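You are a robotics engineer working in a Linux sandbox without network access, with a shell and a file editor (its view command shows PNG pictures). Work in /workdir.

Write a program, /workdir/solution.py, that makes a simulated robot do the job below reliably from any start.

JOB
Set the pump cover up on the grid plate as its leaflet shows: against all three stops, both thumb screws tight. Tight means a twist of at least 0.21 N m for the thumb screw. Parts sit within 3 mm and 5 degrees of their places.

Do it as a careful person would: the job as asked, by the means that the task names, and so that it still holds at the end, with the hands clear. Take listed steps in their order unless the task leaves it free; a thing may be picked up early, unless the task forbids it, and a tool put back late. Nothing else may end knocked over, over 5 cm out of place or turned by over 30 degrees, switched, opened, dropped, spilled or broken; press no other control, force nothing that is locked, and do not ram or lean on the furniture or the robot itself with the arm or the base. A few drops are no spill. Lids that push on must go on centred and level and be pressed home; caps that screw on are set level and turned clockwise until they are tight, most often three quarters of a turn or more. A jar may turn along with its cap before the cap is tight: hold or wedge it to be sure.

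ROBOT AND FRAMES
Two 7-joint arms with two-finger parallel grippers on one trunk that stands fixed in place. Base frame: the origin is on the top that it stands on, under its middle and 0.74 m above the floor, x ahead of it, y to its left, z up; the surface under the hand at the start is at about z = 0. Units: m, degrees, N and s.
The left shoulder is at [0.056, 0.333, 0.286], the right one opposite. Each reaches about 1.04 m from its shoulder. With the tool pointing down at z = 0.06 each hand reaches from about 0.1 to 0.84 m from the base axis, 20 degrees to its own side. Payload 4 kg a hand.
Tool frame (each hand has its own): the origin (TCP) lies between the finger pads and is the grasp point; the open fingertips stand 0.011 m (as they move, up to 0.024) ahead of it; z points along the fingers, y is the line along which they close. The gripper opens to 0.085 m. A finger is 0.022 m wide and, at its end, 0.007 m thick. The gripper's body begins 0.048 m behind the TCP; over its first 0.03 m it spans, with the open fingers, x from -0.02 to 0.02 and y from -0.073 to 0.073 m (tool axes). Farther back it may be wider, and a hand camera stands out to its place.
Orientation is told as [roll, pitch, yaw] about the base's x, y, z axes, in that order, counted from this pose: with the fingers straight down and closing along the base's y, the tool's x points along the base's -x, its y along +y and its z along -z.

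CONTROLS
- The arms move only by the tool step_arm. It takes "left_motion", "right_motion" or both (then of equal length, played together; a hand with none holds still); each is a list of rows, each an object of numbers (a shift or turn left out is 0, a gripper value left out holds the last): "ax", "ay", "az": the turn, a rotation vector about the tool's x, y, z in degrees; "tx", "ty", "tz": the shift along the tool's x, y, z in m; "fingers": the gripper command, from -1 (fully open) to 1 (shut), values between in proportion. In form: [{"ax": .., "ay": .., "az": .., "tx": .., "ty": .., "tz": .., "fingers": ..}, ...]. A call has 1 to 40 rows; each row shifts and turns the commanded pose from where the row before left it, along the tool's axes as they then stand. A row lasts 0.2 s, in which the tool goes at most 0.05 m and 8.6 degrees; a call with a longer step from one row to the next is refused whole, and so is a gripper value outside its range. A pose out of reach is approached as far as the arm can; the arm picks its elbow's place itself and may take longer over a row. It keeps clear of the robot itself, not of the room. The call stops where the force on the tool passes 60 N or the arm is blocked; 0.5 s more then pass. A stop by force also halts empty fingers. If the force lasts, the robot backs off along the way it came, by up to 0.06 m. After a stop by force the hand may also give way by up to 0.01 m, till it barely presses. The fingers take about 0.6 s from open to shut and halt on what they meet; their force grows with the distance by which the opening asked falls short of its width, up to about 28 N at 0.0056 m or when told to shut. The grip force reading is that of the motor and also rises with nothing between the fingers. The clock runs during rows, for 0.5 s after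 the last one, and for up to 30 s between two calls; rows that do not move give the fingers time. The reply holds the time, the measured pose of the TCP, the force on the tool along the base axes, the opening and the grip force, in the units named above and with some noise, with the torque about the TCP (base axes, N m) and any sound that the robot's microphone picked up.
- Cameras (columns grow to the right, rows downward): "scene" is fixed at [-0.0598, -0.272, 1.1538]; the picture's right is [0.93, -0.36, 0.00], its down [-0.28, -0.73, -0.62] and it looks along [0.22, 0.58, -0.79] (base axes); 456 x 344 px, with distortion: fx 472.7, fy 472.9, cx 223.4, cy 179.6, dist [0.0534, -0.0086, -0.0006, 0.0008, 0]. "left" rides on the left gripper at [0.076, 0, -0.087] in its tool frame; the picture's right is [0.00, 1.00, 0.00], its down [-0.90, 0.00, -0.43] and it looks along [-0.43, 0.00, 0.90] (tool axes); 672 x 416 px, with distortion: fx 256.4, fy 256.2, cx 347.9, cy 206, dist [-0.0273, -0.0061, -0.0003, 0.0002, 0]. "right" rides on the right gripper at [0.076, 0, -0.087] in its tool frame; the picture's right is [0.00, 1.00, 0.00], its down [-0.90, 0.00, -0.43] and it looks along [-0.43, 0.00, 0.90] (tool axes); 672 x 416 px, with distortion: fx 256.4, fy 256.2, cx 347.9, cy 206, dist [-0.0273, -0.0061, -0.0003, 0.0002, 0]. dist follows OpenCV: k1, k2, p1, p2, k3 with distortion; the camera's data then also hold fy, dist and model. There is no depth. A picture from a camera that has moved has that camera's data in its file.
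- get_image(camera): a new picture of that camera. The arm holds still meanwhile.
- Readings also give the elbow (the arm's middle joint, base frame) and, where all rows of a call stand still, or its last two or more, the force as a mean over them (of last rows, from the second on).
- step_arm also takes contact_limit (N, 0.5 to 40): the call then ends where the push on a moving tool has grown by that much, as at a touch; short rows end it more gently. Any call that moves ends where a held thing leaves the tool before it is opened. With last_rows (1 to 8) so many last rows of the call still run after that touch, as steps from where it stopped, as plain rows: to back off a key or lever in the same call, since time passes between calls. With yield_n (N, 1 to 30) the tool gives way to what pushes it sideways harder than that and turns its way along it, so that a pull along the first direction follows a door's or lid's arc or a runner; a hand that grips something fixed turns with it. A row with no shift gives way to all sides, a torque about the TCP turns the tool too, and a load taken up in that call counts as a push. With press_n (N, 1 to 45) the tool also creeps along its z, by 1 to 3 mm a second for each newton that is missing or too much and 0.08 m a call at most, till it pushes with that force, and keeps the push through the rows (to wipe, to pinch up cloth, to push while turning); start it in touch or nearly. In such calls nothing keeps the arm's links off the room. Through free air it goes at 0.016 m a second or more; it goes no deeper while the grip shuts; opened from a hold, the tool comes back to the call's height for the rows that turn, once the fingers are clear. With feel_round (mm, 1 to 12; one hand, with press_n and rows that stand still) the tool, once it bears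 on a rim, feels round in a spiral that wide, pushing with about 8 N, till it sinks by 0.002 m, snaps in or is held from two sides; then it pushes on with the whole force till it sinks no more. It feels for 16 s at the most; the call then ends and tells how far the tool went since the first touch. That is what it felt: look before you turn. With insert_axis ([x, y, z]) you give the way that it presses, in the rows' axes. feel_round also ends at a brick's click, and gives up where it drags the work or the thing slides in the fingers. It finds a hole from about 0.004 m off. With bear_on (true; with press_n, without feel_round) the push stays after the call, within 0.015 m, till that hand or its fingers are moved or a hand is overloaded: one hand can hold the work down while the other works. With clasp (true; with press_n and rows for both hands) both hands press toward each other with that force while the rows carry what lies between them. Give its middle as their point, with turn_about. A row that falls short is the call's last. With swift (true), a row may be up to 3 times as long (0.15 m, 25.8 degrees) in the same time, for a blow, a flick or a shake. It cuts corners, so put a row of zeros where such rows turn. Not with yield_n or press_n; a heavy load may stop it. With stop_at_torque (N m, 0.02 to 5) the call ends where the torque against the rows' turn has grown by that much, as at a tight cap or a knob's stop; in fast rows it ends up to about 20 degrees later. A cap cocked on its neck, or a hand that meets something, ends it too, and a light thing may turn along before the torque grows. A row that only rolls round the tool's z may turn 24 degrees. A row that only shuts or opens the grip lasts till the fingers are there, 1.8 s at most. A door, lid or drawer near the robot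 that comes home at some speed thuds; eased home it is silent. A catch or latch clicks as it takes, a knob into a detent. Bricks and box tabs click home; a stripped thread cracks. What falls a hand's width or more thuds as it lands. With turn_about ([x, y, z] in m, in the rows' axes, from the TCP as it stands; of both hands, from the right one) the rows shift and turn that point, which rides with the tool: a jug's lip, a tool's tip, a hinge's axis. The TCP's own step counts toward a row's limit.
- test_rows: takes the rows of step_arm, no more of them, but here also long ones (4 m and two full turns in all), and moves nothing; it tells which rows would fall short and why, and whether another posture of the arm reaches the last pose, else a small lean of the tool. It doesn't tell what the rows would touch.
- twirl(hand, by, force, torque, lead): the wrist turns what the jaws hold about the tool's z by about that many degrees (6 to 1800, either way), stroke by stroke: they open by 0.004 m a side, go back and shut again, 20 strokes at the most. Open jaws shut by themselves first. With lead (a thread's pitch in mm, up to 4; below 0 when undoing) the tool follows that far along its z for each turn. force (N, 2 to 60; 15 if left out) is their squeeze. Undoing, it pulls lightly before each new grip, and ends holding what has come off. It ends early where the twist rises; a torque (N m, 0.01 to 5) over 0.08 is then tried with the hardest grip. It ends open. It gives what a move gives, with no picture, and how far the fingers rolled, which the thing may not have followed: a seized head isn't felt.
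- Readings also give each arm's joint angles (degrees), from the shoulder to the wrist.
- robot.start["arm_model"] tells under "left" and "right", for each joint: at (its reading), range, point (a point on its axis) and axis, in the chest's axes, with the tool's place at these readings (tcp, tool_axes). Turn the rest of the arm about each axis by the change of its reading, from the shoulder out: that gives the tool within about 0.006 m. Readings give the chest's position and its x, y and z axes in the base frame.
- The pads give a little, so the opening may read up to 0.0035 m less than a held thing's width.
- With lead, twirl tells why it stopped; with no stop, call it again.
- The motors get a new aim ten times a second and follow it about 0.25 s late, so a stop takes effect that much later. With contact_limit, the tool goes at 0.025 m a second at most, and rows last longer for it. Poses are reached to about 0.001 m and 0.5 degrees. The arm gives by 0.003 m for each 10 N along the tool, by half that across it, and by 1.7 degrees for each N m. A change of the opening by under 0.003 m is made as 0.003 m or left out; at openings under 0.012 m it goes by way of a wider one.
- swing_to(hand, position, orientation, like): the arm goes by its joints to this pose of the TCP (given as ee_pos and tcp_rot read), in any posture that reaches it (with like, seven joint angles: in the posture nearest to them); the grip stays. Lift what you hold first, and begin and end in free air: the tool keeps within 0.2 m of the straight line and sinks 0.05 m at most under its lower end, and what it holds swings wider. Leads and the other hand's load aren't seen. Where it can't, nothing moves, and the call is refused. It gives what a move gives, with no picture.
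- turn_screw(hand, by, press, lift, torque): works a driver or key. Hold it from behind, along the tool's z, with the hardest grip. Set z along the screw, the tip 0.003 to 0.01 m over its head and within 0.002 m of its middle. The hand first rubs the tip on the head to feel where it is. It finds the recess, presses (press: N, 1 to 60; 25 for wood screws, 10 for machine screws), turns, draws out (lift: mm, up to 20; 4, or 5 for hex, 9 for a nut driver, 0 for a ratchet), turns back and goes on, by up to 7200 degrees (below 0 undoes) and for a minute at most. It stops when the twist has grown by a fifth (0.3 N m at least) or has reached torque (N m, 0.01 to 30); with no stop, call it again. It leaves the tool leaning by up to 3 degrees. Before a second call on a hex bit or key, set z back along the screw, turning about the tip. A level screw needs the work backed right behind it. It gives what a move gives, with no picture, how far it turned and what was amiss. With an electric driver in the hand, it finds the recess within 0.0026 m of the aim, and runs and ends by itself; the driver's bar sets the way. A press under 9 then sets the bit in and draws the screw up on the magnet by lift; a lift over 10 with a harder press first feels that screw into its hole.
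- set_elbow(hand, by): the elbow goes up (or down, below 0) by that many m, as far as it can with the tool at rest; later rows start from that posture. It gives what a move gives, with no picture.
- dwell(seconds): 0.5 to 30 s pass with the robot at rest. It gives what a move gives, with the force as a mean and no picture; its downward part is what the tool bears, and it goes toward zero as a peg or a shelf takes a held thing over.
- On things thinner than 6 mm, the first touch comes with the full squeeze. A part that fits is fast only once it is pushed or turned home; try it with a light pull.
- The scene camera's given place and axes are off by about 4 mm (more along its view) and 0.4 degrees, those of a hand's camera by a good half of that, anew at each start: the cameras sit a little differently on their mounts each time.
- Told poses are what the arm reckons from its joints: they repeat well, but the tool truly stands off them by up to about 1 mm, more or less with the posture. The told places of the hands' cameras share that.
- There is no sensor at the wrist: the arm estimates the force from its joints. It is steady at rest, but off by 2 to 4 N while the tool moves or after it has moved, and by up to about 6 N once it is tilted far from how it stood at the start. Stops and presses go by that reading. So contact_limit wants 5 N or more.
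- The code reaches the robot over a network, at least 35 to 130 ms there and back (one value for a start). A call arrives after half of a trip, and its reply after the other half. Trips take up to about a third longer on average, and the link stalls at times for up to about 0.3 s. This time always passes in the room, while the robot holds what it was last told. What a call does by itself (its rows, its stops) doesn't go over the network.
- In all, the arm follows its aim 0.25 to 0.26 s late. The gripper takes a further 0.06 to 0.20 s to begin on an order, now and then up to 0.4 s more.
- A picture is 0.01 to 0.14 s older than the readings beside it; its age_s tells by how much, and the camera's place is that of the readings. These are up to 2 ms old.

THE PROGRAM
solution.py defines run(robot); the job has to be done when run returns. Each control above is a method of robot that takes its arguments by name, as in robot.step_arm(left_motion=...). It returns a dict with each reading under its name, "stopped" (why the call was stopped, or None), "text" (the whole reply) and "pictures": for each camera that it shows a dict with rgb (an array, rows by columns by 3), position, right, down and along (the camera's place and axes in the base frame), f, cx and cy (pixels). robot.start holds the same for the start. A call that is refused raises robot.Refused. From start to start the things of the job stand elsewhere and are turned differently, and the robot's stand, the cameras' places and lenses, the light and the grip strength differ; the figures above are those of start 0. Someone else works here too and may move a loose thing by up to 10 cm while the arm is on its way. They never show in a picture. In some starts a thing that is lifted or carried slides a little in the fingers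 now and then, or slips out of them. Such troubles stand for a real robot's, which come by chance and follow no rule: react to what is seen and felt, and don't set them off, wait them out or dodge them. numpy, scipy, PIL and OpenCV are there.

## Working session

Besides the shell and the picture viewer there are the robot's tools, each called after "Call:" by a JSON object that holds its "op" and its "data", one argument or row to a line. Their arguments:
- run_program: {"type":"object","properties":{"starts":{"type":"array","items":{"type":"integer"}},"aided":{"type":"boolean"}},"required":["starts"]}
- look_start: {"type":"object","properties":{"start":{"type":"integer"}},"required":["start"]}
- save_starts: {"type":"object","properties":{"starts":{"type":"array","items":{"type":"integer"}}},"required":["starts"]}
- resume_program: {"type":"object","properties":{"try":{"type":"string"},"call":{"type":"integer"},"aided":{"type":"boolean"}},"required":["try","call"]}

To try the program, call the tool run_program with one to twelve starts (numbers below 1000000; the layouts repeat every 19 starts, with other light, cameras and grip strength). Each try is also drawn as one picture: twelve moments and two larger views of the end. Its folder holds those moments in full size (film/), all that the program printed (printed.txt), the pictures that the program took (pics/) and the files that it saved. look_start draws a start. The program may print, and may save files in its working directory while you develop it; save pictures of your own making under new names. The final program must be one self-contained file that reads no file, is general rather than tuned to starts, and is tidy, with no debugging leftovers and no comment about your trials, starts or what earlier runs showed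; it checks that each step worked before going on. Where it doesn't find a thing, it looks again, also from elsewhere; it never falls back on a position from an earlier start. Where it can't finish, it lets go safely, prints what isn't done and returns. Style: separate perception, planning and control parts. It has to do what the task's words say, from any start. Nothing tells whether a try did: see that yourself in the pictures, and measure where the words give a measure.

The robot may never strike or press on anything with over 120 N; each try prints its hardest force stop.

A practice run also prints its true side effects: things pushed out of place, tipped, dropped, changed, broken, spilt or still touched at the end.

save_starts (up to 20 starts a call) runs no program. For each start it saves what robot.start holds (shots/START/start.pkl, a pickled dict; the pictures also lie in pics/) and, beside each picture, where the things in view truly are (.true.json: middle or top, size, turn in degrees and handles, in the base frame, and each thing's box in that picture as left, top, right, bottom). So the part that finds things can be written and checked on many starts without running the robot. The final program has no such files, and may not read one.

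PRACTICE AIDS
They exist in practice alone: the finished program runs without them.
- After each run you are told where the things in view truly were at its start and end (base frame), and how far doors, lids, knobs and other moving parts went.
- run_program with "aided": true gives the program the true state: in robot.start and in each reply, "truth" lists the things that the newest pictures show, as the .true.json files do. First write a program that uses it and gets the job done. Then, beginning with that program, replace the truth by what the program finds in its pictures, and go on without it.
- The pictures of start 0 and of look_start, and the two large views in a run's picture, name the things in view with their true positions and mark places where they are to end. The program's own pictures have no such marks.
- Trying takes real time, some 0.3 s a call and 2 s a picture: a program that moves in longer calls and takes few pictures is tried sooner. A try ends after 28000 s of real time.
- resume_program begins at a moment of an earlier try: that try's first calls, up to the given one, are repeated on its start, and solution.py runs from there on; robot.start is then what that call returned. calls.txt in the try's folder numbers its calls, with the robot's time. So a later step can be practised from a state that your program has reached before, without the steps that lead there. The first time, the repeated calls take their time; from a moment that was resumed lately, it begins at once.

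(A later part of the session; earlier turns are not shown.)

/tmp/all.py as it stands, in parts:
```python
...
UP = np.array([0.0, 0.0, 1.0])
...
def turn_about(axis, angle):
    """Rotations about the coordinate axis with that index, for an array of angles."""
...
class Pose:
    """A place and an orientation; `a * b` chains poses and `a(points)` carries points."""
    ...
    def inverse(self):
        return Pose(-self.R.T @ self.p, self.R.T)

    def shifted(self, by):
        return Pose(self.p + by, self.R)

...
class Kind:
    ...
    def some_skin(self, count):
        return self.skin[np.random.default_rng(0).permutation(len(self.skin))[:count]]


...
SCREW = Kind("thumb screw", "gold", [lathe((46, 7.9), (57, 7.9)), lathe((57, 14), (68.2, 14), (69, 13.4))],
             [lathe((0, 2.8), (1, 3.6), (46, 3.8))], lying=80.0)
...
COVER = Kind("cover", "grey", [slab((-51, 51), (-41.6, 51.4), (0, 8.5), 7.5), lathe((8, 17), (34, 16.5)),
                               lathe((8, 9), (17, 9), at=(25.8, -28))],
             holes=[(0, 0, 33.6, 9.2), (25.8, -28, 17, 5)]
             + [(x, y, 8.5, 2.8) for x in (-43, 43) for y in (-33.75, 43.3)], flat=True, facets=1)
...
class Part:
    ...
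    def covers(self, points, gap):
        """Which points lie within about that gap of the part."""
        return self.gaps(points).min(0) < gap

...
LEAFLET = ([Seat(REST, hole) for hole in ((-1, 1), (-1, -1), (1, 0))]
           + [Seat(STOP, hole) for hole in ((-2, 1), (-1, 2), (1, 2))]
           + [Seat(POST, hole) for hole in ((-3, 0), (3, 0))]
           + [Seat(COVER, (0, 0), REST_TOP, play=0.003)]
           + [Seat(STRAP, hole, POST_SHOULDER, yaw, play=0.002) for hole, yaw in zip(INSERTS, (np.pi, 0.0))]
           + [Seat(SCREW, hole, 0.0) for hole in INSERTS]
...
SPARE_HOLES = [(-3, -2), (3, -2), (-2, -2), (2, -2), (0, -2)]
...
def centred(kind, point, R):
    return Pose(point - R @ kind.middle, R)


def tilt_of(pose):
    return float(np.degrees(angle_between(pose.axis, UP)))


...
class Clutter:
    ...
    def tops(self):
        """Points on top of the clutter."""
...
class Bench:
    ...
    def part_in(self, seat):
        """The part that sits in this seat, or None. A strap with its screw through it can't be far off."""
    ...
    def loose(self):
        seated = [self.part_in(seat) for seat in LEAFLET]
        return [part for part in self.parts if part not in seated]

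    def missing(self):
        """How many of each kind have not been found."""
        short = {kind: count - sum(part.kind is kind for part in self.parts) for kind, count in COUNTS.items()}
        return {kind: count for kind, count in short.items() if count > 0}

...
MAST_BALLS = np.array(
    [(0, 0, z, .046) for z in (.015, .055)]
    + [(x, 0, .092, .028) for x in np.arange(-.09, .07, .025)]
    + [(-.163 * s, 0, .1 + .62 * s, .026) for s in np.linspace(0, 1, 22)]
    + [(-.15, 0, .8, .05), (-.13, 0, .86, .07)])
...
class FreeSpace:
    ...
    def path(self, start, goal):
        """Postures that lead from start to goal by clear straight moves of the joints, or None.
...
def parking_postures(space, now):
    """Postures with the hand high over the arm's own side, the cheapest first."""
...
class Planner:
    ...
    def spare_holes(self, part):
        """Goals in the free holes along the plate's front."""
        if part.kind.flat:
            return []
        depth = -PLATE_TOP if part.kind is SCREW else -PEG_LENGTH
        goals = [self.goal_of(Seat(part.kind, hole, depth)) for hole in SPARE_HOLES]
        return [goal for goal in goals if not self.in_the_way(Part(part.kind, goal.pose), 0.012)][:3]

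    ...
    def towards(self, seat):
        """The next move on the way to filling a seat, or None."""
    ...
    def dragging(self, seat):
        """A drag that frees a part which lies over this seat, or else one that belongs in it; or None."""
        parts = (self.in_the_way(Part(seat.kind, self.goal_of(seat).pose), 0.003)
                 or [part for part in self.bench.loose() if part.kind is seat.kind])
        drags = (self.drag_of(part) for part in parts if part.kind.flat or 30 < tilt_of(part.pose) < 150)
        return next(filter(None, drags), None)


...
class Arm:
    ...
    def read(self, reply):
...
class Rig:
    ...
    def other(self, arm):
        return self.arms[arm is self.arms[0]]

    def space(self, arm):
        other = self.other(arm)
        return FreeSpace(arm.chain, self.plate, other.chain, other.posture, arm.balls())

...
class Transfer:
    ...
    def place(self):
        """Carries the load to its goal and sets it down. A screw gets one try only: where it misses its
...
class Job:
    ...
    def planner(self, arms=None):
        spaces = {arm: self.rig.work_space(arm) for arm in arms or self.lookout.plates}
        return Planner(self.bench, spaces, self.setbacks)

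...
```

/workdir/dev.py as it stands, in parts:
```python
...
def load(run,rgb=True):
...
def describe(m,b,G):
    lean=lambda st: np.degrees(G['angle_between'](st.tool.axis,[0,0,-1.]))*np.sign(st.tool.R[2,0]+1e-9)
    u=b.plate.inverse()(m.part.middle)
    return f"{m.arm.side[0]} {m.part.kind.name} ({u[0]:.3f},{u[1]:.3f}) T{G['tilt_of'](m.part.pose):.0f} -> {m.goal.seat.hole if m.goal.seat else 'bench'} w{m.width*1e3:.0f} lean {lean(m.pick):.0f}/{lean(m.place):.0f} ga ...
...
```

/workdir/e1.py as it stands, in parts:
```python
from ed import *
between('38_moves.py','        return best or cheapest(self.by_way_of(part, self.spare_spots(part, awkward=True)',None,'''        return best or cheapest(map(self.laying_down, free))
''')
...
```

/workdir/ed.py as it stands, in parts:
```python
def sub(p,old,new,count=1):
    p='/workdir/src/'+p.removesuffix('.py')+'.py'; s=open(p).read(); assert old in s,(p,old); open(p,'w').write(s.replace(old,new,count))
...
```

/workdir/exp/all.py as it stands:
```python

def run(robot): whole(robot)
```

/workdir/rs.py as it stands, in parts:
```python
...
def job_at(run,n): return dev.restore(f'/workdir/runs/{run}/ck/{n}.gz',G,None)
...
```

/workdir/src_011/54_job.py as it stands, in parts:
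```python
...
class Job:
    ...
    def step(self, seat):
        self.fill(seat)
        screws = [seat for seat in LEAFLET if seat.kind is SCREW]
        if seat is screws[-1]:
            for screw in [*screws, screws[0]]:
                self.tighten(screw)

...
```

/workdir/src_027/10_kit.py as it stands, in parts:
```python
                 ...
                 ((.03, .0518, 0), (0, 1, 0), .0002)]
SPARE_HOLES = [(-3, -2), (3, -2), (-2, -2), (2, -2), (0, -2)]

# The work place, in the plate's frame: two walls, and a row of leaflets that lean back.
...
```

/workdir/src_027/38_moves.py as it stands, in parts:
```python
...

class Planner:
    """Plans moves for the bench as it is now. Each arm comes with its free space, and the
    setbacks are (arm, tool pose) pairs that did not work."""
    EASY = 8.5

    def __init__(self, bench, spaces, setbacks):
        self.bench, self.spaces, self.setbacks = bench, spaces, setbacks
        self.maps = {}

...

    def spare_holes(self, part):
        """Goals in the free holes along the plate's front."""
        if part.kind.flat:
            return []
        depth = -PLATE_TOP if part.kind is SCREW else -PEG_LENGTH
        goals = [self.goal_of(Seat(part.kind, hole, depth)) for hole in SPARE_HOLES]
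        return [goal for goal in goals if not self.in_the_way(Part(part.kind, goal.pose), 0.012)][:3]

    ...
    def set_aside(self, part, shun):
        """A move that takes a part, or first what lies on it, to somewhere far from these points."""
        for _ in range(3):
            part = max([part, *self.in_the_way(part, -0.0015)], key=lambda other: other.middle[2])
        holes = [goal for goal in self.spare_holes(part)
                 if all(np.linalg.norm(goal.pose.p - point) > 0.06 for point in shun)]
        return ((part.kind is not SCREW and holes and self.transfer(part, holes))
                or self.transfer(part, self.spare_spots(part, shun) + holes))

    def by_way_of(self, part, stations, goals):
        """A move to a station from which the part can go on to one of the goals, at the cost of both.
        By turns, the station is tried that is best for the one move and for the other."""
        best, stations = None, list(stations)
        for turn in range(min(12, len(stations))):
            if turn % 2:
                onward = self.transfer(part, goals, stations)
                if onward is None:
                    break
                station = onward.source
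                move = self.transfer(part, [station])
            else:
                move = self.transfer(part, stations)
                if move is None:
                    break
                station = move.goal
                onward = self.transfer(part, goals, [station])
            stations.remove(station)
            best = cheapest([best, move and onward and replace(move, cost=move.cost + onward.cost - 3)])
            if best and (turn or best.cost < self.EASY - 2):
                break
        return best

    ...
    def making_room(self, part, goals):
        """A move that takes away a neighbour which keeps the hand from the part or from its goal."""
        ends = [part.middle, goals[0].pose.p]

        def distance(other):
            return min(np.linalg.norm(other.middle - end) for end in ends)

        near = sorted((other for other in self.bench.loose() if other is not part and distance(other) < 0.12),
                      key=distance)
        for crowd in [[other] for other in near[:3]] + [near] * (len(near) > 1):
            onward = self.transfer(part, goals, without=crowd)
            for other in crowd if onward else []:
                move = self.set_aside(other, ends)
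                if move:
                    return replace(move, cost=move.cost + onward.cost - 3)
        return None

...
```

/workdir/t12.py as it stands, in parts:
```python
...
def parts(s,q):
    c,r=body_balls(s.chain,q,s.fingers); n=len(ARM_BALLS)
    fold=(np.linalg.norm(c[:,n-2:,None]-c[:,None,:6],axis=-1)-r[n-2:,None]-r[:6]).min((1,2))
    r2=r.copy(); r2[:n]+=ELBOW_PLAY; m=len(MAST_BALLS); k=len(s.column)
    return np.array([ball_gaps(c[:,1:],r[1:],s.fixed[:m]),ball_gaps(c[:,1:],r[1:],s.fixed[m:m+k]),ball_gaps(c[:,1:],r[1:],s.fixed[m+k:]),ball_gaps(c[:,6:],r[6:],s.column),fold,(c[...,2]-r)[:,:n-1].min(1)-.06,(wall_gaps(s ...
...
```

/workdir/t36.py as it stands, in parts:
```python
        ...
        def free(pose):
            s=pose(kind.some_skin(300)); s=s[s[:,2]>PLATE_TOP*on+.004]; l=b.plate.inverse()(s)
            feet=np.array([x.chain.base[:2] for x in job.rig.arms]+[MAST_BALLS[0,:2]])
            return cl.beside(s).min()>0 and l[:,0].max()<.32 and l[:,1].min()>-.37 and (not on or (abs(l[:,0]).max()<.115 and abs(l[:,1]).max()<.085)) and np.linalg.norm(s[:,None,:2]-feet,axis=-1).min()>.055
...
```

```bash
cd /workdir && cat > t49.py <<'E'
# synthetic re-scatter: python t49.py FIRST COUNT
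from rs import *
import io,contextlib,pickle,collections
from multiprocessing import Pool
RUNS=open('layouts.txt').read().split()
def first(run): return job_at(run,min(int(x[:-3]) for x in os.listdir(f'runs/{run}/ck')))
def pool():
    if os.path.exists('pool.pkl'): return pickle.load(open('pool.pkl','rb'))
    D=collections.defaultdict(list)
    for run in RUNS:
        b=first(run).bench
        for p in b.parts:
            low=p.pose(p.kind.corners)[:,2].min()
            held=[i for i,h in enumerate(b.holders) if h.covers(p.pose(p.kind.corners),0.001).any() and tilt_of(p.pose)<5 and low>0.002]
            rel=b.plate.inverse()*p.pose
            D[p.kind.name].append((rel.p,rel.R,low,bool(held),b.plate.inverse()(p.middle)))
    pickle.dump(dict(D),open('pool.pkl','wb')); return dict(D)
POOL=pool()
def scatter(seed):
    rng=np.random.default_rng(seed); job=first(RUNS[seed%19]); b=job.bench
    keep=[p for p in b.parts if tilt_of(p.pose)<5 and p.pose(p.kind.corners)[:,2].min()>0.002 and rng.random()<.8]
    b.parts=keep; b.clutter.tops=(lambda T=b.clutter.tops(): T[b.plate.inverse()(T)[:,0]>0.33])
    posts=[(a.chain.base,.075) for a in job.rig.arms]+[(MAST_BALLS[0,:3],.085)]
    for kind,n in sorted(b.missing().items(),key=lambda kn:kn[0] is not COVER):
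        src=[s for s in POOL[kind.name] if s[2]<0.002]
        while n:
            p,R,low,_,mid=src[rng.integers(len(src))]
            rel=Pose(p,R); spin=turn_about(2,rng.uniform(0,2*np.pi))
            sd=np.array([.02,.008,0]) if kind is COVER else np.array([.03,.03,0])
            m=mid+rng.normal(size=3)*sd
            pose=b.plate*Pose(m+spin@(p-mid),spin@R); part=Part(kind,pose); pts=pose(kind.some_skin(300)); uv=b.plate.inverse()(pts)
            if uv[:,0].min()<-.355 or uv[:,0].max()>.335 or uv[:,1].min()<-.26 or (uv[:,1]>np.where(uv[:,0]>-.24,.218,.28)).any(): continue
            flat=pts.copy(); flat[:,2]=0.008
            if any(o.covers(flat,.006).any() for o in b.blocks): continue
            if any(np.linalg.norm((pts[:,None]-o.pose(o.kind.some_skin(300)))[...,:2],axis=-1).min()<.008 for o in b.parts): continue
            if any(np.linalg.norm((pts-c)[:,:2],axis=1).min()<r for c,r in posts): continue
            b.parts.append(part); n-=1
    return job
def simulate(job):
    b=job.bench; rig=job.rig; rig.parking={}; out=[]; moves=0
    for a in rig.arms:
        q=parking_postures(rig.space(a),a.posture)[0]; a.posture=q; rig.parking[a]=q
    for seat in LEAFLET:
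        for k in range(9):
            if b.part_in(seat): break
            m=job.planner().towards(seat) if k<8 else None
            if m is None:
                d=job.planner().dragging(seat) if k<8 else None
                if d: d.part.pose=d.part.pose.shifted(d.shift); out.append(f'drag {seat}'); continue
                out.append(f'NO MOVE k={k} {seat} {[((b.plate.inverse()(p.middle)*1e3).round().tolist(),(p.middle*1e3).round().tolist(),round(tilt_of(p.pose))) for p in b.loose() if p.kind is seat.kind]}')
                for p in b.loose():
                    if p.kind is seat.kind: p.pose=b.plate*seat.pose; break
                break
            o=rig.other(m.arm); o.posture=rig.parking[o]; moves+=1
            m.part.pose=m.place.part_pose; m.arm.posture=m.place.posture
    return moves,out
def one(seed):
    t=time.process_time(); job=scatter(seed); n,out=simulate(job)
    return f'{seed} L{seed%19} {(job.bench.plate.p[:2]*1e3).round()} moves {n} {time.process_time()-t:.0f}s\n'+''.join('   '+o+'\n' for o in out)
if __name__=='__main__':
    a,n=map(int,sys.argv[1:3])
    for o in Pool(2,maxtasksperchild=4).imap(one,range(a,a+n)): print(o,end='',flush=True)
E
OMP_NUM_THREADS=1 OPENBLAS_NUM_THREADS=1 timeout 570 python t49.py 0 12
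```

```text
0 L0 [313. 470.] moves 16 49s
1 L1 [313.  70.] moves 17 46s
2 L2 [313. 419.] moves 16 41s
3 L3 [312.  70.] moves 16 34s
4 L4 [312.  70.] moves 16 30s
5 L5 [312.  70.] moves 16 47s
6 L6 [313. 420.] moves 17 75s
7 L7 [313. 370.] moves 17 47s
8 L8 [313.  70.] moves 15 35s
9 L9 [263. 420.] moves 16 49s
10 L10 [313.  70.] moves 17 51s
11 L11 [263. 120.] moves 15 36s
```

```bash
cd /workdir && OMP_NUM_THREADS=1 OPENBLAS_NUM_THREADS=1 nohup python t49.py 12 102 > scatter1.txt 2>&1; tail -3 scatter1.txt
```

```text
Still running in the background as job /tmp/bash_jobs.1000/d9dac9d56ca2 (pid 22964).
```

```bash
cd /workdir && sleep 570; cat scatter1.txt
```

```text
12 L12 [313. 370.] moves 15 40s
13 L13 [213.  70.] moves 15 47s
14 L14 [313.  70.] moves 16 37s
15 L15 [312.  70.] moves 16 31s
16 L16 [313.  70.] moves 15 26s
17 L17 [312.  70.] moves 17 66s
18 L18 [214.  70.] moves 15 35s
19 L0 [313. 470.] moves 15 41s
20 L1 [313.  70.] moves 16 38s
21 L2 [313. 419.] moves 17 47s
22 L3 [312.  70.] moves 15 39s
23 L4 [312.  70.] moves 18 62s
24 L5 [312.  70.] moves 17 35s
25 L6 [313. 420.] moves 15 27s
26 L7 [313. 370.] moves 16 40s
27 L8 [313.  70.] moves 16 46s
28 L9 [263. 420.] moves 17 54s
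29 L10 [313.  70.] moves 15 19s
30 L11 [263. 120.] moves 16 31s
31 L12 [313. 370.] moves 16 46s
32 L13 [213.  70.] moves 16 35s
33 L14 [313.  70.] moves 15 36s
34 L15 [312.  70.] moves 16 50s
35 L16 [313.  70.] moves 16 65s
36 L17 [312.  70.] moves 15 26s
37 L18 [214.  70.] moves 16 32s
38 L0 [313. 470.] moves 16 32s
39 L1 [313.  70.] moves 16 56s
40 L2 [313. 419.] moves 16 35s
41 L3 [312.  70.] moves 16 59s
42 L4 [312.  70.] moves 16 41s
43 L5 [312.  70.] moves 17 36s
44 L6 [313. 420.] moves 16 42s
45 L7 [313. 370.] moves 15 30s
46 L8 [313.  70.] moves 16 32s
47 L9 [263. 420.] moves 16 54s
48 L10 [313.  70.] moves 15 32s
49 L11 [263. 120.] moves 15 29s
50 L12 [313. 370.] moves 15 42s
51 L13 [213.  70.] moves 20 164s
52 L14 [313.  70.] moves 16 36s
53 L15 [312.  70.] moves 16 36s
54 L16 [313.  70.] moves 23 41s
   NO MOVE k=8 cover at hole (0, 0) [([-8.0, 151.0, -8.0], [464.0, 79.0, 8.0], 0)]
55 L17 [312.  70.] moves 17 57s
56 L18 [214.  70.] moves 16 91s
57 L0 [313. 470.] moves 16 32s
58 L1 [313.  70.] moves 16 43s
59 L2 [313. 419.] moves 16 43s
60 L3 [312.  70.] moves 15 22s
61 L4 [312.  70.] moves 17 75s
62 L5 [312.  70.] moves 16 53s
63 L6 [313. 420.] moves 17 61s
64 L7 [313. 370.] moves 18 90s
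65 L8 [313.  70.] moves 15 25s
66 L9 [263. 420.] moves 16 54s
67 L10 [313.  70.] moves 16 31s
68 L11 [263. 120.] moves 17 48s
69 L12 [313. 370.] moves 15 26s
70 L13 [213.  70.] moves 15 35s
71 L14 [313.  70.] moves 15 44s
72 L15 [312.  70.] moves 15 25s
73 L16 [313.  70.] moves 17 45s
74 L17 [312.  70.] moves 15 32s
75 L18 [214.  70.] moves 16 32s
76 L0 [313. 470.] moves 15 26s
77 L1 [313.  70.] moves 16 51s
78 L2 [313. 419.] moves 17 36s
79 L3 [312.  70.] moves 17 37s
80 L4 [312.  70.] moves 18 108s
81 L5 [312.  70.] moves 15 17s
82 L6 [313. 420.] moves 16 48s
83 L7 [313. 370.] moves 17 56s
84 L8 [313.  70.] moves 23 50s
   NO MOVE k=8 cover at hole (0, 0) [([-126.0, 152.0, -8.0], [465.0, 196.0, 8.0], 0)]
85 L9 [263. 420.] moves 17 107s
86 L10 [313.  70.] moves 15 27s
87 L11 [263. 120.] moves 15 41s
88 L12 [313. 370.] moves 15 25s
```

```bash
cd /workdir && cat > t50.py <<'E'
from t49 import *
def simulate(job):
    b=job.bench; rig=job.rig; rig.parking={}
    for a in rig.arms:
        q=parking_postures(rig.space(a),a.posture)[0]; a.posture=q; rig.parking[a]=q
    for p in b.parts: print('    ',p.kind.name,(b.plate.inverse()(p.middle)*1e3).round(),round(tilt_of(p.pose)),round(np.degrees((b.plate.inverse()*p.pose).yaw)))
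    for seat in LEAFLET:
        for k in range(6):
            if b.part_in(seat): break
            m=job.planner().towards(seat)
            if m is None: print('NO MOVE',seat); return
            o=rig.other(m.arm); o.posture=rig.parking[o]
            print('  ',dev.describe(m,b,G))
            m.part.pose=m.place.part_pose; m.arm.posture=m.place.posture
        else: return
for s in sys.argv[1:]: print(s); simulate(scatter(int(s)))
E
python t50.py 54 84
```

```text
54
     thumb screw [266.  87.  48.] 0 77
     cover [ -8. 151.  -8.] 0 63
     rest [-281. -134.    7.] 0 96
     rest [-219.  186.    7.] 0 -35
     rest [-116.  140.    7.] 0 158
     stop [-337.  115.   17.] 0 30
     stop [-305.  -80.   16.] 0 -18
     stop [-121. -235.   15.] 0 72
     heel post [129. 120.  -7.] 90 -117
     heel post [ -70. -146.   12.] 0 -146
     strap [ 138. -194.  -10.] 0 94
     strap [-271.  203.  -10.] 0 -97
     thumb screw [158. -88.  -1.] 80 -148
     tower [ 86. 181.  45.] 0 -168
     tower [-217.  147.   44.] 0 -5
   l rest (-0.116,0.140) T0 -> (-1, 1) w20 lean -0/0 gap 8.0/8.0 cost 1.5
   l rest (-0.219,0.186) T0 -> (-1, -1) w20 lean -0/0 gap 5.0/8.0 cost 2.7
   r rest (-0.281,-0.134) T0 -> (1, 0) w20 lean -15/-15 gap 7.5/8.0 cost 3.6
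   r stop (-0.305,-0.080) T0 -> (-2, 1) w16 lean -15/-15 gap 8.0/8.0 cost 2.3
   r stop (-0.121,-0.235) T0 -> (-1, 2) w16 lean -15/-15 gap 8.0/7.8 cost 2.3
   l stop (-0.337,0.115) T0 -> (1, 2) w16 lean -15/-15 gap 8.0/8.0 cost 2.5
   r heel post (-0.070,-0.146) T0 -> (-3, 0) w18 lean -0/0 gap 8.0/8.0 cost 1.4
   r tower (0.086,0.181) T0 -> (-2, -2) w26 lean -0/0 gap 8.0/8.0 cost 3.8
   r heel post (0.129,0.120) T90 -> (3, 0) w18 lean -30/60 gap 8.0/8.0 cost 5.5
   r tower (-0.060,-0.060) T0 -> (0, -2) w26 lean 0/0 gap 8.0/8.0 cost 1.2
   r tower (-0.000,-0.060) T0 -> (-2, -2) w26 lean 0/0 gap 8.0/8.0 cost 1.1
   r tower (-0.060,-0.060) T0 -> (0, -2) w26 lean 0/0 gap 8.0/8.0 cost 1.1
   r tower (-0.000,-0.060) T0 -> (-2, -2) w26 lean 0/0 gap 8.0/8.0 cost 1.1
   r tower (-0.060,-0.060) T0 -> (0, -2) w26 lean 0/0 gap 8.0/8.0 cost 1.1
   r tower (-0.000,-0.060) T0 -> (-2, -2) w26 lean 0/0 gap 8.0/8.0 cost 1.1
84
     cover [-126.  152.   -8.] 0 -107
     rest [-148.  -65.    8.] 0 -16
     rest [ -85. -115.    6.] 0 -134
     rest [ -54. -153.    8.] 0 117
     stop [-317.   52.   17.] 0 103
     stop [-119. -172.   16.] 0 -13
     stop [-327.  -69.   16.] 0 -12
     heel post [172. 127.  -7.] 90 131
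     heel post [314. -81.  12.] 0 -28
     strap [-42. 159. -10.] 0 -128
     strap [ -17. -193.  -10.] 0 55
     thumb screw [ 160. -186.   -1.] 80 -177
     thumb screw [ 113. -121.   -2.] 80 -1
     tower [ 77. 113.  44.] 0 -61
     tower [120. 161.  44.] 0 -26
   r rest (-0.148,-0.065) T0 -> (-1, 1) w20 lean -0/0 gap 8.0/8.0 cost 1.7
   r rest (-0.085,-0.115) T0 -> (-1, -1) w20 lean 0/0 gap 8.0/8.0 cost 1.6
   r rest (-0.054,-0.153) T0 -> (1, 0) w20 lean -0/0 gap 8.0/8.0 cost 1.5
   r stop (-0.119,-0.172) T0 -> (-2, 1) w16 lean 0/0 gap 8.0/8.0 cost 1.3
   r stop (-0.317,0.052) T0 -> (-1, 2) w16 lean -15/-15 gap 8.0/7.5 cost 2.6
   r stop (-0.327,-0.069) T0 -> (1, 2) w16 lean -15/-15 gap 8.0/8.0 cost 2.7
   l heel post (0.314,-0.081) T0 -> (-3, 0) w18 lean -0/0 gap 7.5/8.0 cost 2.7
   r tower (0.120,0.161) T0 -> (-2, -2) w26 lean -0/0 gap 8.0/8.0 cost 5.2
   r heel post (0.172,0.127) T90 -> (3, 0) w18 lean -30/60 gap 2.5/8.0 cost 6.9
   r tower (-0.060,-0.060) T0 -> (0, -2) w26 lean 0/0 gap 8.0/8.0 cost 1.2
   r tower (0.000,-0.060) T0 -> (-2, -2) w26 lean 0/0 gap 8.0/8.0 cost 1.1
   r tower (-0.060,-0.060) T0 -> (0, -2) w26 lean 0/0 gap 8.0/8.0 cost 1.1
   r tower (0.000,-0.060) T0 -> (-2, -2) w26 lean 0/0 gap 8.0/8.0 cost 1.1
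   r tower (-0.060,-0.060) T0 -> (0, -2) w26 lean 0/0 gap 8.0/8.0 cost 1.1
   r tower (0.000,-0.060) T0 -> (-2, -2) w26 lean 0/0 gap 8.0/8.0 cost 1.1
```

```bash
cd /workdir && sleep 420; tail -n +80 scatter1.txt; cat src/36_holds.py; cat ed.py
```

```text
89 L13 [213.  70.] moves 18 76s
90 L14 [313.  70.] moves 16 45s
91 L15 [312.  70.] moves 15 21s
92 L16 [313.  70.] moves 15 18s
93 L17 [312.  70.] moves 17 95s
94 L18 [214.  70.] moves 16 39s
95 L0 [313. 470.] moves 16 45s
96 L1 [313.  70.] moves 17 56s
97 L2 [313. 419.] moves 15 31s
98 L3 [312.  70.] moves 16 62s
99 L4 [312.  70.] moves 18 60s
100 L5 [312.  70.] moves 16 50s
101 L6 [313. 420.] moves 16 32s
102 L7 [313. 370.] moves 15 22s
103 L8 [313.  70.] moves 16 40s
104 L9 [263. 420.] moves 16 41s
105 L10 [313.  70.] moves 18 57s
106 L11 [263. 120.] moves 15 41s
107 L12 [313. 370.] moves 15 28s
108 L13 [213.  70.] moves 16 38s
109 L14 [313.  70.] moves 16 35s
110 L15 [312.  70.] moves 15 26s
111 L16 [313.  70.] moves 15 37s


# ======================================================================================
# Planning: ways to hold a part, and room for the hand
# ======================================================================================

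@dataclass(frozen=True, eq=False)
class Zone:
    """Where the pads can bear on a part, in millimetres: they close along the y of a frame on it."""
    width: float
    zs: tuple
    xs: tuple = (0, 0)
    frame: Pose = ORIGIN
    cost: float = 0.0
    leans: tuple = tuple(range(-150, 151, 15))


def spun(degrees, x=0.0):
    return level_pose(x * MM, 0, 0, np.radians(degrees))


def endwise(low, high, zs=(-3, 3), xs=(-3, 3)):
    """The zone on two faces that lie across a round part's axis at these heights."""
    return Zone(high - low, zs, xs, Pose((low + high) / 2 * MM * UP, turn_about(0, np.pi / 2)), 2.0, (0,))


SLANTS = tuple(range(-60, 61, 15))
ZONES = {
    REST: [Zone(19.6, (13, 32)), Zone(7.4, (1, 12), cost=1.0), endwise(0, 33)],
    STOP: [Zone(15.8, (13, 48)), Zone(7.4, (1, 12), cost=1.5), endwise(0, 51)],
    POST: [Zone(17.8, (13, 40)), endwise(0, 52)],
    TOWER: [Zone(26, (59.5, 75), (-6, 6)), Zone(30, (59.5, 75), frame=spun(30), cost=1.0),
            Zone(9.8, (17, 54), cost=0.6)],
    SCREW: [Zone(28, (57, 68)), Zone(15.8, (46, 57), cost=0.5), Zone(7.6, (15, 46), cost=0.8),
            endwise(57, 69, (7, 14), (-6, 6))],
    STRAP: [Zone(20, (0, 11.8), (-30, 38), leans=SLANTS), Zone(20, (0, 11.8), (-38, 30), spun(180), leans=SLANTS)]
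           + [Zone(71.7, (0, 11.8), (-8, 8), spun(spin, 4.05), 2.5, SLANTS) for spin in (90, 270)]
           + [Zone(11.8, (-10, 10), (-34, 34), Pose(STRAP.middle, turn_about(0, np.pi / 2)) * spun(spin), 1.0, SLANTS)
              for spin in (0, 180)],
    COVER: [Zone(33.6, (12, 34), frame=spun(spin), cost=0.8 * (spin % 180 != 90), leans=SLANTS[1:-1])
            for spin in range(0, 360, 45)]}
STEEPEST = np.radians(62)
STAND_OFF = 0.08
PAD_HALF_WIDTH, PAD_LENGTH, PALM = 0.011, 0.037, -0.048


@dataclass(frozen=True, eq=False)
class Holds:
    """Places of the TCP in a part's frame that share one orientation and one opening."""
    width: float
    R: np.ndarray
    places: np.ndarray
    costs: np.ndarray


def bearing_of_pads(contact, width):
    """For sets of points in the tool frame: over what length the pads bear on each, and how far in from their rim."""
    x, z, tip = contact[..., 0], contact[..., 2], fingertip(width)
    depth = np.minimum(PAD_HALF_WIDTH - np.abs(x), np.minimum(tip - z, z - tip + PAD_LENGTH))
    lengths = [np.where(depth > 0.001, a, -1).max(1) - np.where(depth > 0.001, a, 1).min(1) for a in (x, z)]
    return np.max(lengths, 0), depth.max(1)


def fouls_hand(skin, width):
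    """For sets of points in the tool frame: whether any stands in the way of the fingers or the palm."""
    (x, y, z), tip = np.moveaxis(skin, -1, 0), fingertip(width)
    between = (((np.abs(x) < PAD_HALF_WIDTH + 0.002) & (z < tip + 0.002))
               | ((np.abs(x) < 0.022) & (z < tip - PAD_LENGTH + 0.001)))
    return (between & ((np.abs(y) > width / 2 + 0.0006) | (z < PALM + 0.004))).any(1)


@lru_cache(maxsize=None)
def holds_of(kind):
    """The ways to hold a part so that the pads bear well on it and nothing else of the hand touches it."""
    families, skin = [], kind.some_skin(2500)
    for zone, lean in ((zone, lean) for zone in ZONES[kind] for lean in zone.leans):
        R, width = zone.frame.R @ tool_turn(0, np.radians(lean)), zone.width * MM
        contact = zone.frame([(x * MM, 0, z * MM) for x in np.arange(zone.xs[0], zone.xs[1] + 1, 2)
                              for z in np.arange(zone.zs[0], zone.zs[1] + .1, 1)])
        places = zone.frame([(x * MM, 0, z * MM) for x in np.arange(zone.xs[0] - 28, zone.xs[1] + 29, 2)
                             for z in np.arange(zone.zs[0] - 29, zone.zs[1] + 29, 2)])
        length, depth = np.hstack([bearing_of_pads((contact - some[:, None]) @ R, width)
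                                   for some in batches(places, 100)])
        good = np.flatnonzero((length > 0.0055) & (depth > 0.003))
        good = [i for some in batches(good, 100) for i in some[~fouls_hand((skin - places[some, None]) @ R, width)]]
        if good:
            costs = zone.cost + 0.008 / (length[good] + 0.001) + 0.004 / depth[good] + 0.7 * (kind.flat and lean != 0)
            if kind is STRAP:
                costs += 15 * np.abs(places[good, 0] - 0.024)
            families.append(Holds(width, R, places[good], costs))
    return families


def spins_of(kind, pose):
    """The poses that look the same as this one; for a round part, a ring of them."""
    R = pose.R
    if kind is STRAP and tilt_of(pose) > 30:
        return [pose, centred(kind, pose(kind.middle), R @ turn_about(0, np.pi))]
    if not kind.facets:
        across = level_across(pose) if 15 < tilt_of(pose) < 165 else unit(np.cross(pose.axis, [1.0, 0.0, 0.0]))
        R = np.column_stack([np.cross(across, pose.axis), across, pose.axis])
    count = kind.facets or 24
    return [Pose(pose.p, R @ turn_about(2, 2 * np.pi * i / count)) for i in range(count)]


class Clearance:
    """How far it is sideways from a point to the nearest thing that stands as high as it."""
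    CELL, STEP, FAR = 0.001, 0.002, 0.1
    TIGHT = 0.0015

    def __init__(self, plate, points):
        corners = plate([BENCH_LOW - 0.03, BENCH_HIGH + [0.13, 0.03, 0]])[:, :2]
        self.low = np.array([*corners.min(0), -self.STEP])
        self.size = np.array([self.CELL, self.CELL, self.STEP])
        self.shape = np.array([*np.ptp(corners, axis=0) / self.CELL, 55], int)
        xs, ys = (start + (np.arange(count) + 0.5) * self.CELL for start, count in zip(self.low[:2], self.shape))
        heights = np.concatenate([np.minimum(room_heights(plate, flat_grid(some, ys, 0.0)), 1).astype(np.float32)
                                  for some in batches(xs, 50)])
        np.maximum.at(heights, self.cells(points)[:2], points[:, 2].astype(np.float32))
        heights = cv2.morphologyEx(heights, cv2.MORPH_CLOSE, np.ones((3, 3), np.uint8))
        self.room = np.zeros(self.shape[[2, 0, 1]], np.uint8)
        for level in range(1, self.shape[2]):
            free = (heights < (level - 1) * self.STEP + 0.0005).astype(np.uint8)
            self.room[level] = 2 * np.minimum(cv2.distanceTransform(free, cv2.DIST_L2, 5), self.FAR / self.CELL)

    def cells(self, points):
        index = np.clip((points - self.low) / self.size, 0, self.shape - 1).astype(np.int32)
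        return index[..., 0], index[..., 1], index[..., 2]

    def beside(self, points):
        i, j, level = self.cells(points)
        return (self.room[level, i, j] - 1.0) * self.CELL / 2

    def for_hand(self, width, R, places, margin=0.0, coarseness=1):
        """The room round a hand that is just open enough for this width, at each place."""
        points, gaps = hand_skin(width + 2 * self.TIGHT, coarseness)
        points = points @ R.T - (gaps[:, None] + margin) * UP
        points = points[np.argsort(points[:, 2])]
        room = self.beside(places[:, None] + points[:8]).min(1)
        points = points[points[:, 2] + places[:, 2].min() < self.shape[2] * self.STEP]
        alive = room >= self.TIGHT
        if len(points) and alive.any():
            room[alive] = self.beside(places[alive, None] + points).min(1)
        return room

    def cost(self, width, R, places, exact):
        """What the lack of room costs at each place; infinite where the hand does not fit."""
        room = self.for_hand(width, R, places, coarseness=1 if exact else 4)
        fits = room >= self.TIGHT
        if exact and fits.any() and R[2, 2] > -0.98:
            for back in (STAND_OFF / 3, STAND_OFF):
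                room[fits] = np.minimum(room, self.for_hand(width, R, places - back * R[:, 2]))[fits]
            fits = room >= self.TIGHT
        cost = np.where(fits, 0.008 / (np.maximum(room, 0) + self.TIGHT), np.inf)
        if fits.any():
            cost[fits] += 0.5 * (self.for_hand(width, R, places[fits], 0.002, coarseness=4) < self.TIGHT)
        return cost

    def opening(self, width, tool):
        """The opening that leaves as much room inside the fingers as outside them."""
        room = self.for_hand(width, tool.R, tool.p[None])[0]
        return width + 2 * float(np.clip((self.TIGHT + room) / 2, 0.002, 0.008))
def sub(p,old,new,count=1):
    p='/workdir/src/'+p.removesuffix('.py')+'.py'; s=open(p).read(); assert old in s,(p,old); open(p,'w').write(s.replace(old,new,count))
def between(p,a,b,new):
    p='/workdir/src/'+p.removesuffix('.py')+'.py'; s=open(p).read(); i=s.index(a); j=s.index(b,i) if b else len(s); open(p,'w').write(s[:i]+new+s[j:])
def add(p,new): open('/workdir/src/'+p,'a').write(new)
```

```bash
cd /workdir && tail -3 scatter1.txt; cat > e2.py <<'E'
from ed import *
sub('10_kit','SPARE_HOLES = [(-3, -2), (3, -2), (-2, -2), (2, -2), (0, -2)]\n',
 '# Free holes along the front. A part can wait in the corner ones without hindering any step.\nCORNER_HOLES = ((-3, -2), (3, -2))\nSPARE_HOLES = (*CORNER_HOLES, (-2, -2), (2, -2), (0, -2))\n')
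sub('38_moves','''    def spare_holes(self, part):
        """Goals in the free holes along the plate's front."""''','''    def spare_holes(self, part, holes=SPARE_HOLES):
        """Goals in those of these holes that are free."""''')
sub('38_moves','for hole in SPARE_HOLES]','for hole in holes]')
sub('38_moves','holes = [goal for goal in self.spare_holes(part)\n','holes = [goal for goal in self.spare_holes(part, CORNER_HOLES)\n')
sub('38_moves','move and onward and replace(move, cost=move.cost + onward.cost - 3)','move and onward and leading_to(move, onward)')
sub('38_moves','return replace(move, cost=move.cost + onward.cost - 3)','return leading_to(move, onward)')
sub('38_moves','''class Planner:''','''def leading_to(move, onward):
    """A move that prepares another one, at the cost of both. That is always more than the other one's alone."""
    return replace(move, cost=max(move.cost - 3, 0.5) + onward.cost)


class Planner:''')
E
PYTHONPATH=. python e2.py; python t50.py 54 84 | grep -v "^     "
```

```text
111 L16 [313.  70.] moves 15 37s
112 L17 [312.  70.] moves 18 58s
113 L18 [214.  70.] moves 18 43s
54
   l rest (-0.116,0.140) T0 -> (-1, 1) w20 lean -0/0 gap 8.0/8.0 cost 1.5
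   l rest (-0.219,0.186) T0 -> (-1, -1) w20 lean -0/0 gap 5.0/8.0 cost 2.7
   r rest (-0.281,-0.134) T0 -> (1, 0) w20 lean -15/-15 gap 7.5/8.0 cost 3.6
   r stop (-0.305,-0.080) T0 -> (-2, 1) w16 lean -15/-15 gap 8.0/8.0 cost 2.3
   r stop (-0.121,-0.235) T0 -> (-1, 2) w16 lean -15/-15 gap 8.0/7.8 cost 2.3
   l stop (-0.337,0.115) T0 -> (1, 2) w16 lean -15/-15 gap 8.0/8.0 cost 2.5
   r heel post (-0.070,-0.146) T0 -> (-3, 0) w18 lean -0/0 gap 8.0/8.0 cost 1.4
   r tower (0.086,0.181) T0 -> (-3, -2) w26 lean -0/0 gap 8.0/8.0 cost 6.0
   r heel post (0.129,0.120) T90 -> (3, 0) w18 lean -30/60 gap 8.0/8.0 cost 5.5
   l cover (-0.008,0.151) T0 -> (0, 0) w34 lean 0/0 gap 8.0/8.0 cost 1.6
   l strap (0.138,-0.194) T0 -> (-2, 0) w20 lean 0/0 gap 8.0/4.0 cost 2.9
   l strap (-0.271,0.203) T0 -> (2, 0) w20 lean -0/0 gap 8.0/7.5 cost 3.2
   r thumb screw (0.266,0.087) T0 -> (-2, 0) w28 lean -0/0 gap 8.0/8.0 cost 1.6
   r thumb screw (0.158,-0.088) T80 -> (2, 0) w28 lean 20/-60 gap 8.0/8.0 cost 4.1
   r tower (-0.090,-0.060) T0 -> (-3, 2) w26 lean 0/0 gap 8.0/8.0 cost 1.5
   l tower (-0.217,0.147) T0 -> (3, 2) w26 lean 0/0 gap 8.0/8.0 cost 1.4
84
   r rest (-0.148,-0.065) T0 -> (-1, 1) w20 lean -0/0 gap 8.0/8.0 cost 1.7
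   r rest (-0.085,-0.115) T0 -> (-1, -1) w20 lean 0/0 gap 8.0/8.0 cost 1.6
   r rest (-0.054,-0.153) T0 -> (1, 0) w20 lean -0/0 gap 8.0/8.0 cost 1.5
   r stop (-0.119,-0.172) T0 -> (-2, 1) w16 lean 0/0 gap 8.0/8.0 cost 1.3
   r stop (-0.317,0.052) T0 -> (-1, 2) w16 lean -15/-15 gap 8.0/7.5 cost 2.6
   r stop (-0.327,-0.069) T0 -> (1, 2) w16 lean -15/-15 gap 8.0/8.0 cost 2.7
   l heel post (0.314,-0.081) T0 -> (-3, 0) w18 lean -0/0 gap 7.5/8.0 cost 2.7
   r tower (0.120,0.161) T0 -> (-3, -2) w26 lean -0/0 gap 8.0/8.0 cost 7.3
   r heel post (0.172,0.127) T90 -> (3, 0) w18 lean -30/60 gap 2.5/8.0 cost 6.9
   r cover (-0.126,0.152) T0 -> (0, 0) w34 lean -0/0 gap 8.0/8.0 cost 1.7
   r strap (-0.042,0.159) T0 -> (-2, 0) w20 lean -0/0 gap 8.0/4.0 cost 2.6
   r strap (-0.017,-0.193) T0 -> (2, 0) w20 lean 0/0 gap 8.0/7.8 cost 2.4
   l thumb screw (0.113,-0.121) T80 -> (-2, 0) w28 lean -20/60 gap 8.0/8.0 cost 4.2
   r thumb screw (0.160,-0.186) T80 -> (2, 0) w28 lean -20/60 gap 8.0/8.0 cost 4.3
   r tower (-0.090,-0.060) T0 -> (-3, 2) w26 lean 0/0 gap 8.0/8.0 cost 1.5
   r tower (0.077,0.113) T0 -> (3, 2) w26 lean -0/0 gap 8.0/8.0 cost 1.2
```

```bash
cd /workdir && cat > t51.py <<'E'
# harsher re-scatter: python t51.py FIRST COUNT
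from t49 import *
def scatter(seed):
    rng=np.random.default_rng(seed); job=first(RUNS[seed%19]); b=job.bench
    keep=[p for p in b.parts if tilt_of(p.pose)<5 and p.pose(p.kind.corners)[:,2].min()>0.002 and rng.random()<.5]
    b.parts=keep; b.clutter.tops=(lambda T=b.clutter.tops(): T[b.plate.inverse()(T)[:,0]>0.33])
    posts=[(a.chain.base,.085) for a in job.rig.arms]+[(MAST_BALLS[0,:3],.1)]
    for kind,n in sorted(b.missing().items(),key=lambda kn:kn[0] is not COVER):
        src=[s for s in POOL[kind.name] if s[2]<0.002]
        while n:
            lying=rng.random()<(.8 if kind is SCREW else .3)
            R=turn_about(2,rng.uniform(0,2*np.pi))@(turn_about(1,np.radians(kind.lying)) if lying and not kind.flat else turn_about(1,np.pi) if kind is SCREW else np.eye(3))
            for _ in range(50):
                mid=src[rng.integers(len(src))][4]
                m=mid+rng.normal(size=3)*(np.array([.04,.008,0]) if kind is COVER else np.array([.03,.03,0]))
                near=[p for p in b.parts]
                if near and kind is not COVER and rng.random()<.4: m=b.plate.inverse()(near[rng.integers(len(near))].middle)+rng.normal(size=3)*[.035,.035,0]
                pose=centred(kind,b.plate(m),R); pose=pose.shifted(-pose(kind.corners)[:,2].min()*UP)
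                part=Part(kind,pose); pts=pose(kind.some_skin(300)); uv=b.plate.inverse()(pts)
                if uv[:,0].min()<-.35 or uv[:,0].max()>.335 or uv[:,1].min()<-.26 or (uv[:,1]>np.where(uv[:,0]>-.24,.218,.28)).any(): continue
                flat=pts.copy(); flat[:,2]=0.008
                if any(o.covers(flat,.003).any() for o in b.blocks): continue
                if any(np.linalg.norm((pts[:,None]-o.pose(o.kind.some_skin(300)))[...,:2],axis=-1).min()<.005 for o in b.parts): continue
                if any(np.linalg.norm((pts-c)[:,:2],axis=1).min()<r for c,r in posts): continue
                b.parts.append(part); n-=1; break
    return job
def one(seed):
    t=time.process_time(); job=scatter(seed); n,out=simulate(job)
    return f'{seed} L{seed%19} {(job.bench.plate.p[:2]*1e3).round()} moves {n} {time.process_time()-t:.0f}s\n'+''.join('   '+o+'\n' for o in out)
if __name__=='__main__':
    a,n=map(int,sys.argv[1:3])
    for o in Pool(2,maxtasksperchild=4).imap_unordered(one,range(a,a+n)): print(o,end='',flush=True)
E
OMP_NUM_THREADS=1 OPENBLAS_NUM_THREADS=1 nohup python t51.py 200 57 > scatter2.txt 2>&1 &
cd /workdir; cat src/50_look.py
```

```text
# ======================================================================================
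# Control: looking
# ======================================================================================

class Lookout:
    """Moves the cameras about, and keeps the knowledge of the bench up to date."""

    def __init__(self, rig):
        self.rig = rig
        self.chance = np.random.default_rng(1)
        self.plates = {}        # the plate's pose as each arm has it
        rig.plate = self.first_sight_of_plate()
        self.bench = Bench(rig.plate)

    def first_sight_of_plate(self):
        rig, pictures = self.rig, self.rig.robot.start["pictures"]
        scene = Camera(pictures["scene"])
        views = [View(arm.camera, pictures[arm.side], arm.pose, arm.opening) for arm in rig.arms]
        plate = find_plate(views + [View(scene, pictures["scene"])])
        for arm in rig.arms:
            if plate is None:
                with suppress(Setback):
                    rig.park(arm)
                views.append(arm.picture())
                plate = find_plate(views + [View(scene, rig.call("get_image", camera="scene")["pictures"]["scene"])])
        if plate is None:
            raise Failure("the grid plate was not found")
        return plate

    def tour(self, arm, postures):
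        views = []
        for posture in postures:
            with suppress(Setback):
                self.rig.travel_to(arm, [posture])
                views.append(arm.picture())
        return views

    def calibrate(self, arm, views):
        """Finds how an arm's camera sits on it, and where exactly the plate lies."""
        rough = self.rig.plate
        if not self.plates:
            rough = find_plate(views, rough.p[:2] - 0.22, rough.p[:2] + 0.22) or rough
        sightings = [(view, *measure_grid(view, rough, 0.008)) for view in views]
        sightings = [sighting for sighting in sightings if len(sighting[1]) >= 8]
        if len(sightings) >= 2:
            arm.camera.mount, self.plates[arm] = calibrate(sightings, rough)
            arm.camera.white = plate_colour([view for view, _, _ in sightings], self.plates[arm])
            self.rig.plate = self.bench.plate = self.plates[arm]

    def survey(self):
        """Looks the whole bench over; the first time, each camera is also calibrated on the plate."""
        rig, views, earlier = self.rig, [], []
        points = rig.plate(flat_grid(np.arange(-.365, .36, .03), np.arange(-.33, .4, .03), 0)).reshape(-1, 3)
        points = points[room_heights(rig.plate, points) == 0]
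        feet = np.array([MAST_BALLS[0, :2]] + [arm.chain.base[:2] for arm in rig.arms])
        points = points[np.linalg.norm(points[:, None, :2] - feet, axis=-1).min(1) > 0.06]
        for arm in sorted(rig.arms, key=lambda arm: abs(np.linalg.norm(arm.chain.base - rig.plate.p) - 0.45)):
            with suppress(Setback):
                rig.call_on(arm)
            postures = survey_postures(rig.space(arm), arm.camera, arm.posture, points, 2.5, earlier, self.chance)
            taken = self.tour(arm, postures)
            if arm not in self.plates:
                taken += self.tour(arm, plate_postures(rig.space(arm), arm.posture, rig.plate, self.chance))
                self.calibrate(arm, taken)
            views += taken
        self.bench.take_stock(views)

    def close_views(self, arm, point, count, earlier=(), then=None, span=0.03):
        """New views of a point, each from another side than those before it."""
        views, things = [], self.bench.parts + self.bench.holders
        for _ in range(count):
            places = [*earlier, *(view.pose.p for view in views)]
            with suppress(Setback):
                self.rig.travel_to(arm, close_postures(self.rig.space(arm), arm.camera, arm.posture,
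                                                       arm.posture if then is None else then,
                                                       point, span, places, things, self.chance))
                views.append(arm.picture())
        return views

    def confirm(self, part, views):
        """Brings a part's pose up to date from close views, and forgets whatever they show to have gone.
        Returns whether all is as it was thought to be."""
        bench = self.bench
        pose, sureness = identify(part.kind, part.middle, [view.facing(part, bench.parts) for view in views],
                                  bench.blocks, [part.pose])
        others = [other for other in bench.parts if other is not part and other.kind is part.kind]
        if (sureness > SURE + bench.doubt(part)
                and not any(other.covers(pose(part.kind.middle), 0.002) for other in others)):
            part.pose = leaning_in_hole(pose, bench.plate) if part.kind is SCREW else pose
        else:
            bench.forget(part)
        return not bench.review(views) and part in bench.parts

    def search(self, arm, point):
        """Looks round a point for what has changed; if a part is still missing, looks everywhere."""
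        views = self.close_views(arm, point * [1, 1, 0] + 0.02 * UP, 3, span=0.08)
        self.bench.review(views)
        self.bench.search_near(views, point)
        if self.bench.missing():
            self.survey()

    def find_again(self, arm):
        """Looks for a part that has left this arm's hand, and for what it may have disturbed."""
        point = arm.pose.p + STAND_OFF * arm.pose.axis
        if np.linalg.norm((point - self.bench.plate.p)[:2]) < 0.2:
            self.inspect(arm)
        if self.bench.missing():
            self.search(arm, point)

    def against_plate(self, arm, view):
        """A view of the plate, freed of the arm's errors by the holes that show in it."""
        return view.moved(self.bench.plate * relocate_plate(view, self.plates[arm]).inverse())

    def inspect(self, arm):
        """Measures the parts in their seats anew. Missing parts are looked for before that, as they may
        hide others, and after it, as some may have left their seats."""
        bench = self.bench
        self.rig.call_on(arm)
        arm.open_to(FULL_OPENING)
        views = [self.against_plate(arm, view) for view in self.close_views(arm, bench.plate(0.03 * UP), 4, span=0.09)]
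        if len(views) < 2:
            raise Setback("the plate could not be looked over")
        bench.search_near(views, bench.plate.p, 0.16)
        for seat in reversed(LEAFLET):
            part = bench.part_in(seat)
            if part:
                bench.remeasure(part, views)
        bench.review(views)
        bench.search_near(views, bench.plate.p, 0.16)

    def set_down_pose(self, arm, part):
        """Where a picture shows the part that the arm has just set down, or None."""
        view = self.against_plate(arm, arm.picture())
        return still_there(part.kind, part.pose, [view.facing(part, self.bench.parts)])
```

```bash
cd /workdir && sleep 575; cat scatter2.txt
```

```text
200 L10 [313.  70.] moves 15 38s
201 L11 [263. 120.] moves 16 56s
202 L12 [313. 370.] moves 18 71s
204 L14 [313.  70.] moves 19 64s
203 L13 [213.  70.] moves 20 118s
205 L15 [312.  70.] moves 18 38s
206 L16 [313.  70.] moves 20 86s
207 L17 [312.  70.] moves 18 68s
208 L18 [214.  70.] moves 17 41s
209 L0 [313. 470.] moves 18 39s
210 L1 [313.  70.] moves 16 56s
211 L2 [313. 419.] moves 17 48s
213 L4 [312.  70.] moves 17 33s
212 L3 [312.  70.] moves 18 67s
214 L5 [312.  70.] moves 17 38s
216 L7 [313. 370.] moves 16 44s
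217 L8 [313.  70.] moves 16 31s
215 L6 [313. 420.] moves 19 104s
```

```bash
cd /workdir && sleep 575; cat scatter2.txt | tail -n +10
```

```text
209 L0 [313. 470.] moves 18 39s
210 L1 [313.  70.] moves 16 56s
211 L2 [313. 419.] moves 17 48s
213 L4 [312.  70.] moves 17 33s
212 L3 [312.  70.] moves 18 67s
214 L5 [312.  70.] moves 17 38s
216 L7 [313. 370.] moves 16 44s
217 L8 [313.  70.] moves 16 31s
215 L6 [313. 420.] moves 19 104s
219 L10 [313.  70.] moves 18 43s
218 L9 [263. 420.] moves 20 86s
220 L11 [263. 120.] moves 17 63s
221 L12 [313. 370.] moves 17 51s
222 L13 [213.  70.] moves 16 56s
223 L14 [313.  70.] moves 17 61s
225 L16 [313.  70.] moves 17 48s
224 L15 [312.  70.] moves 18 73s
226 L17 [312.  70.] moves 17 51s
   drag stop at hole (1, 2)
227 L18 [214.  70.] moves 16 49s
   NO MOVE k=0 rest at hole (1, 0) [([-283.0, 43.0, -6.0], [256.0, 354.0, 10.0], 90)]
   drag heel post at hole (3, 0)
229 L1 [313.  70.] moves 17 60s
228 L0 [313. 470.] moves 18 72s
231 L3 [312.  70.] moves 18 51s
230 L2 [313. 419.] moves 18 74s
232 L4 [312.  70.] moves 17 45s
233 L5 [312.  70.] moves 17 45s
234 L6 [313. 420.] moves 18 56s
235 L7 [313. 370.] moves 16 55s
236 L8 [313.  70.] moves 16 52s
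237 L9 [263. 420.] moves 17 62s
```

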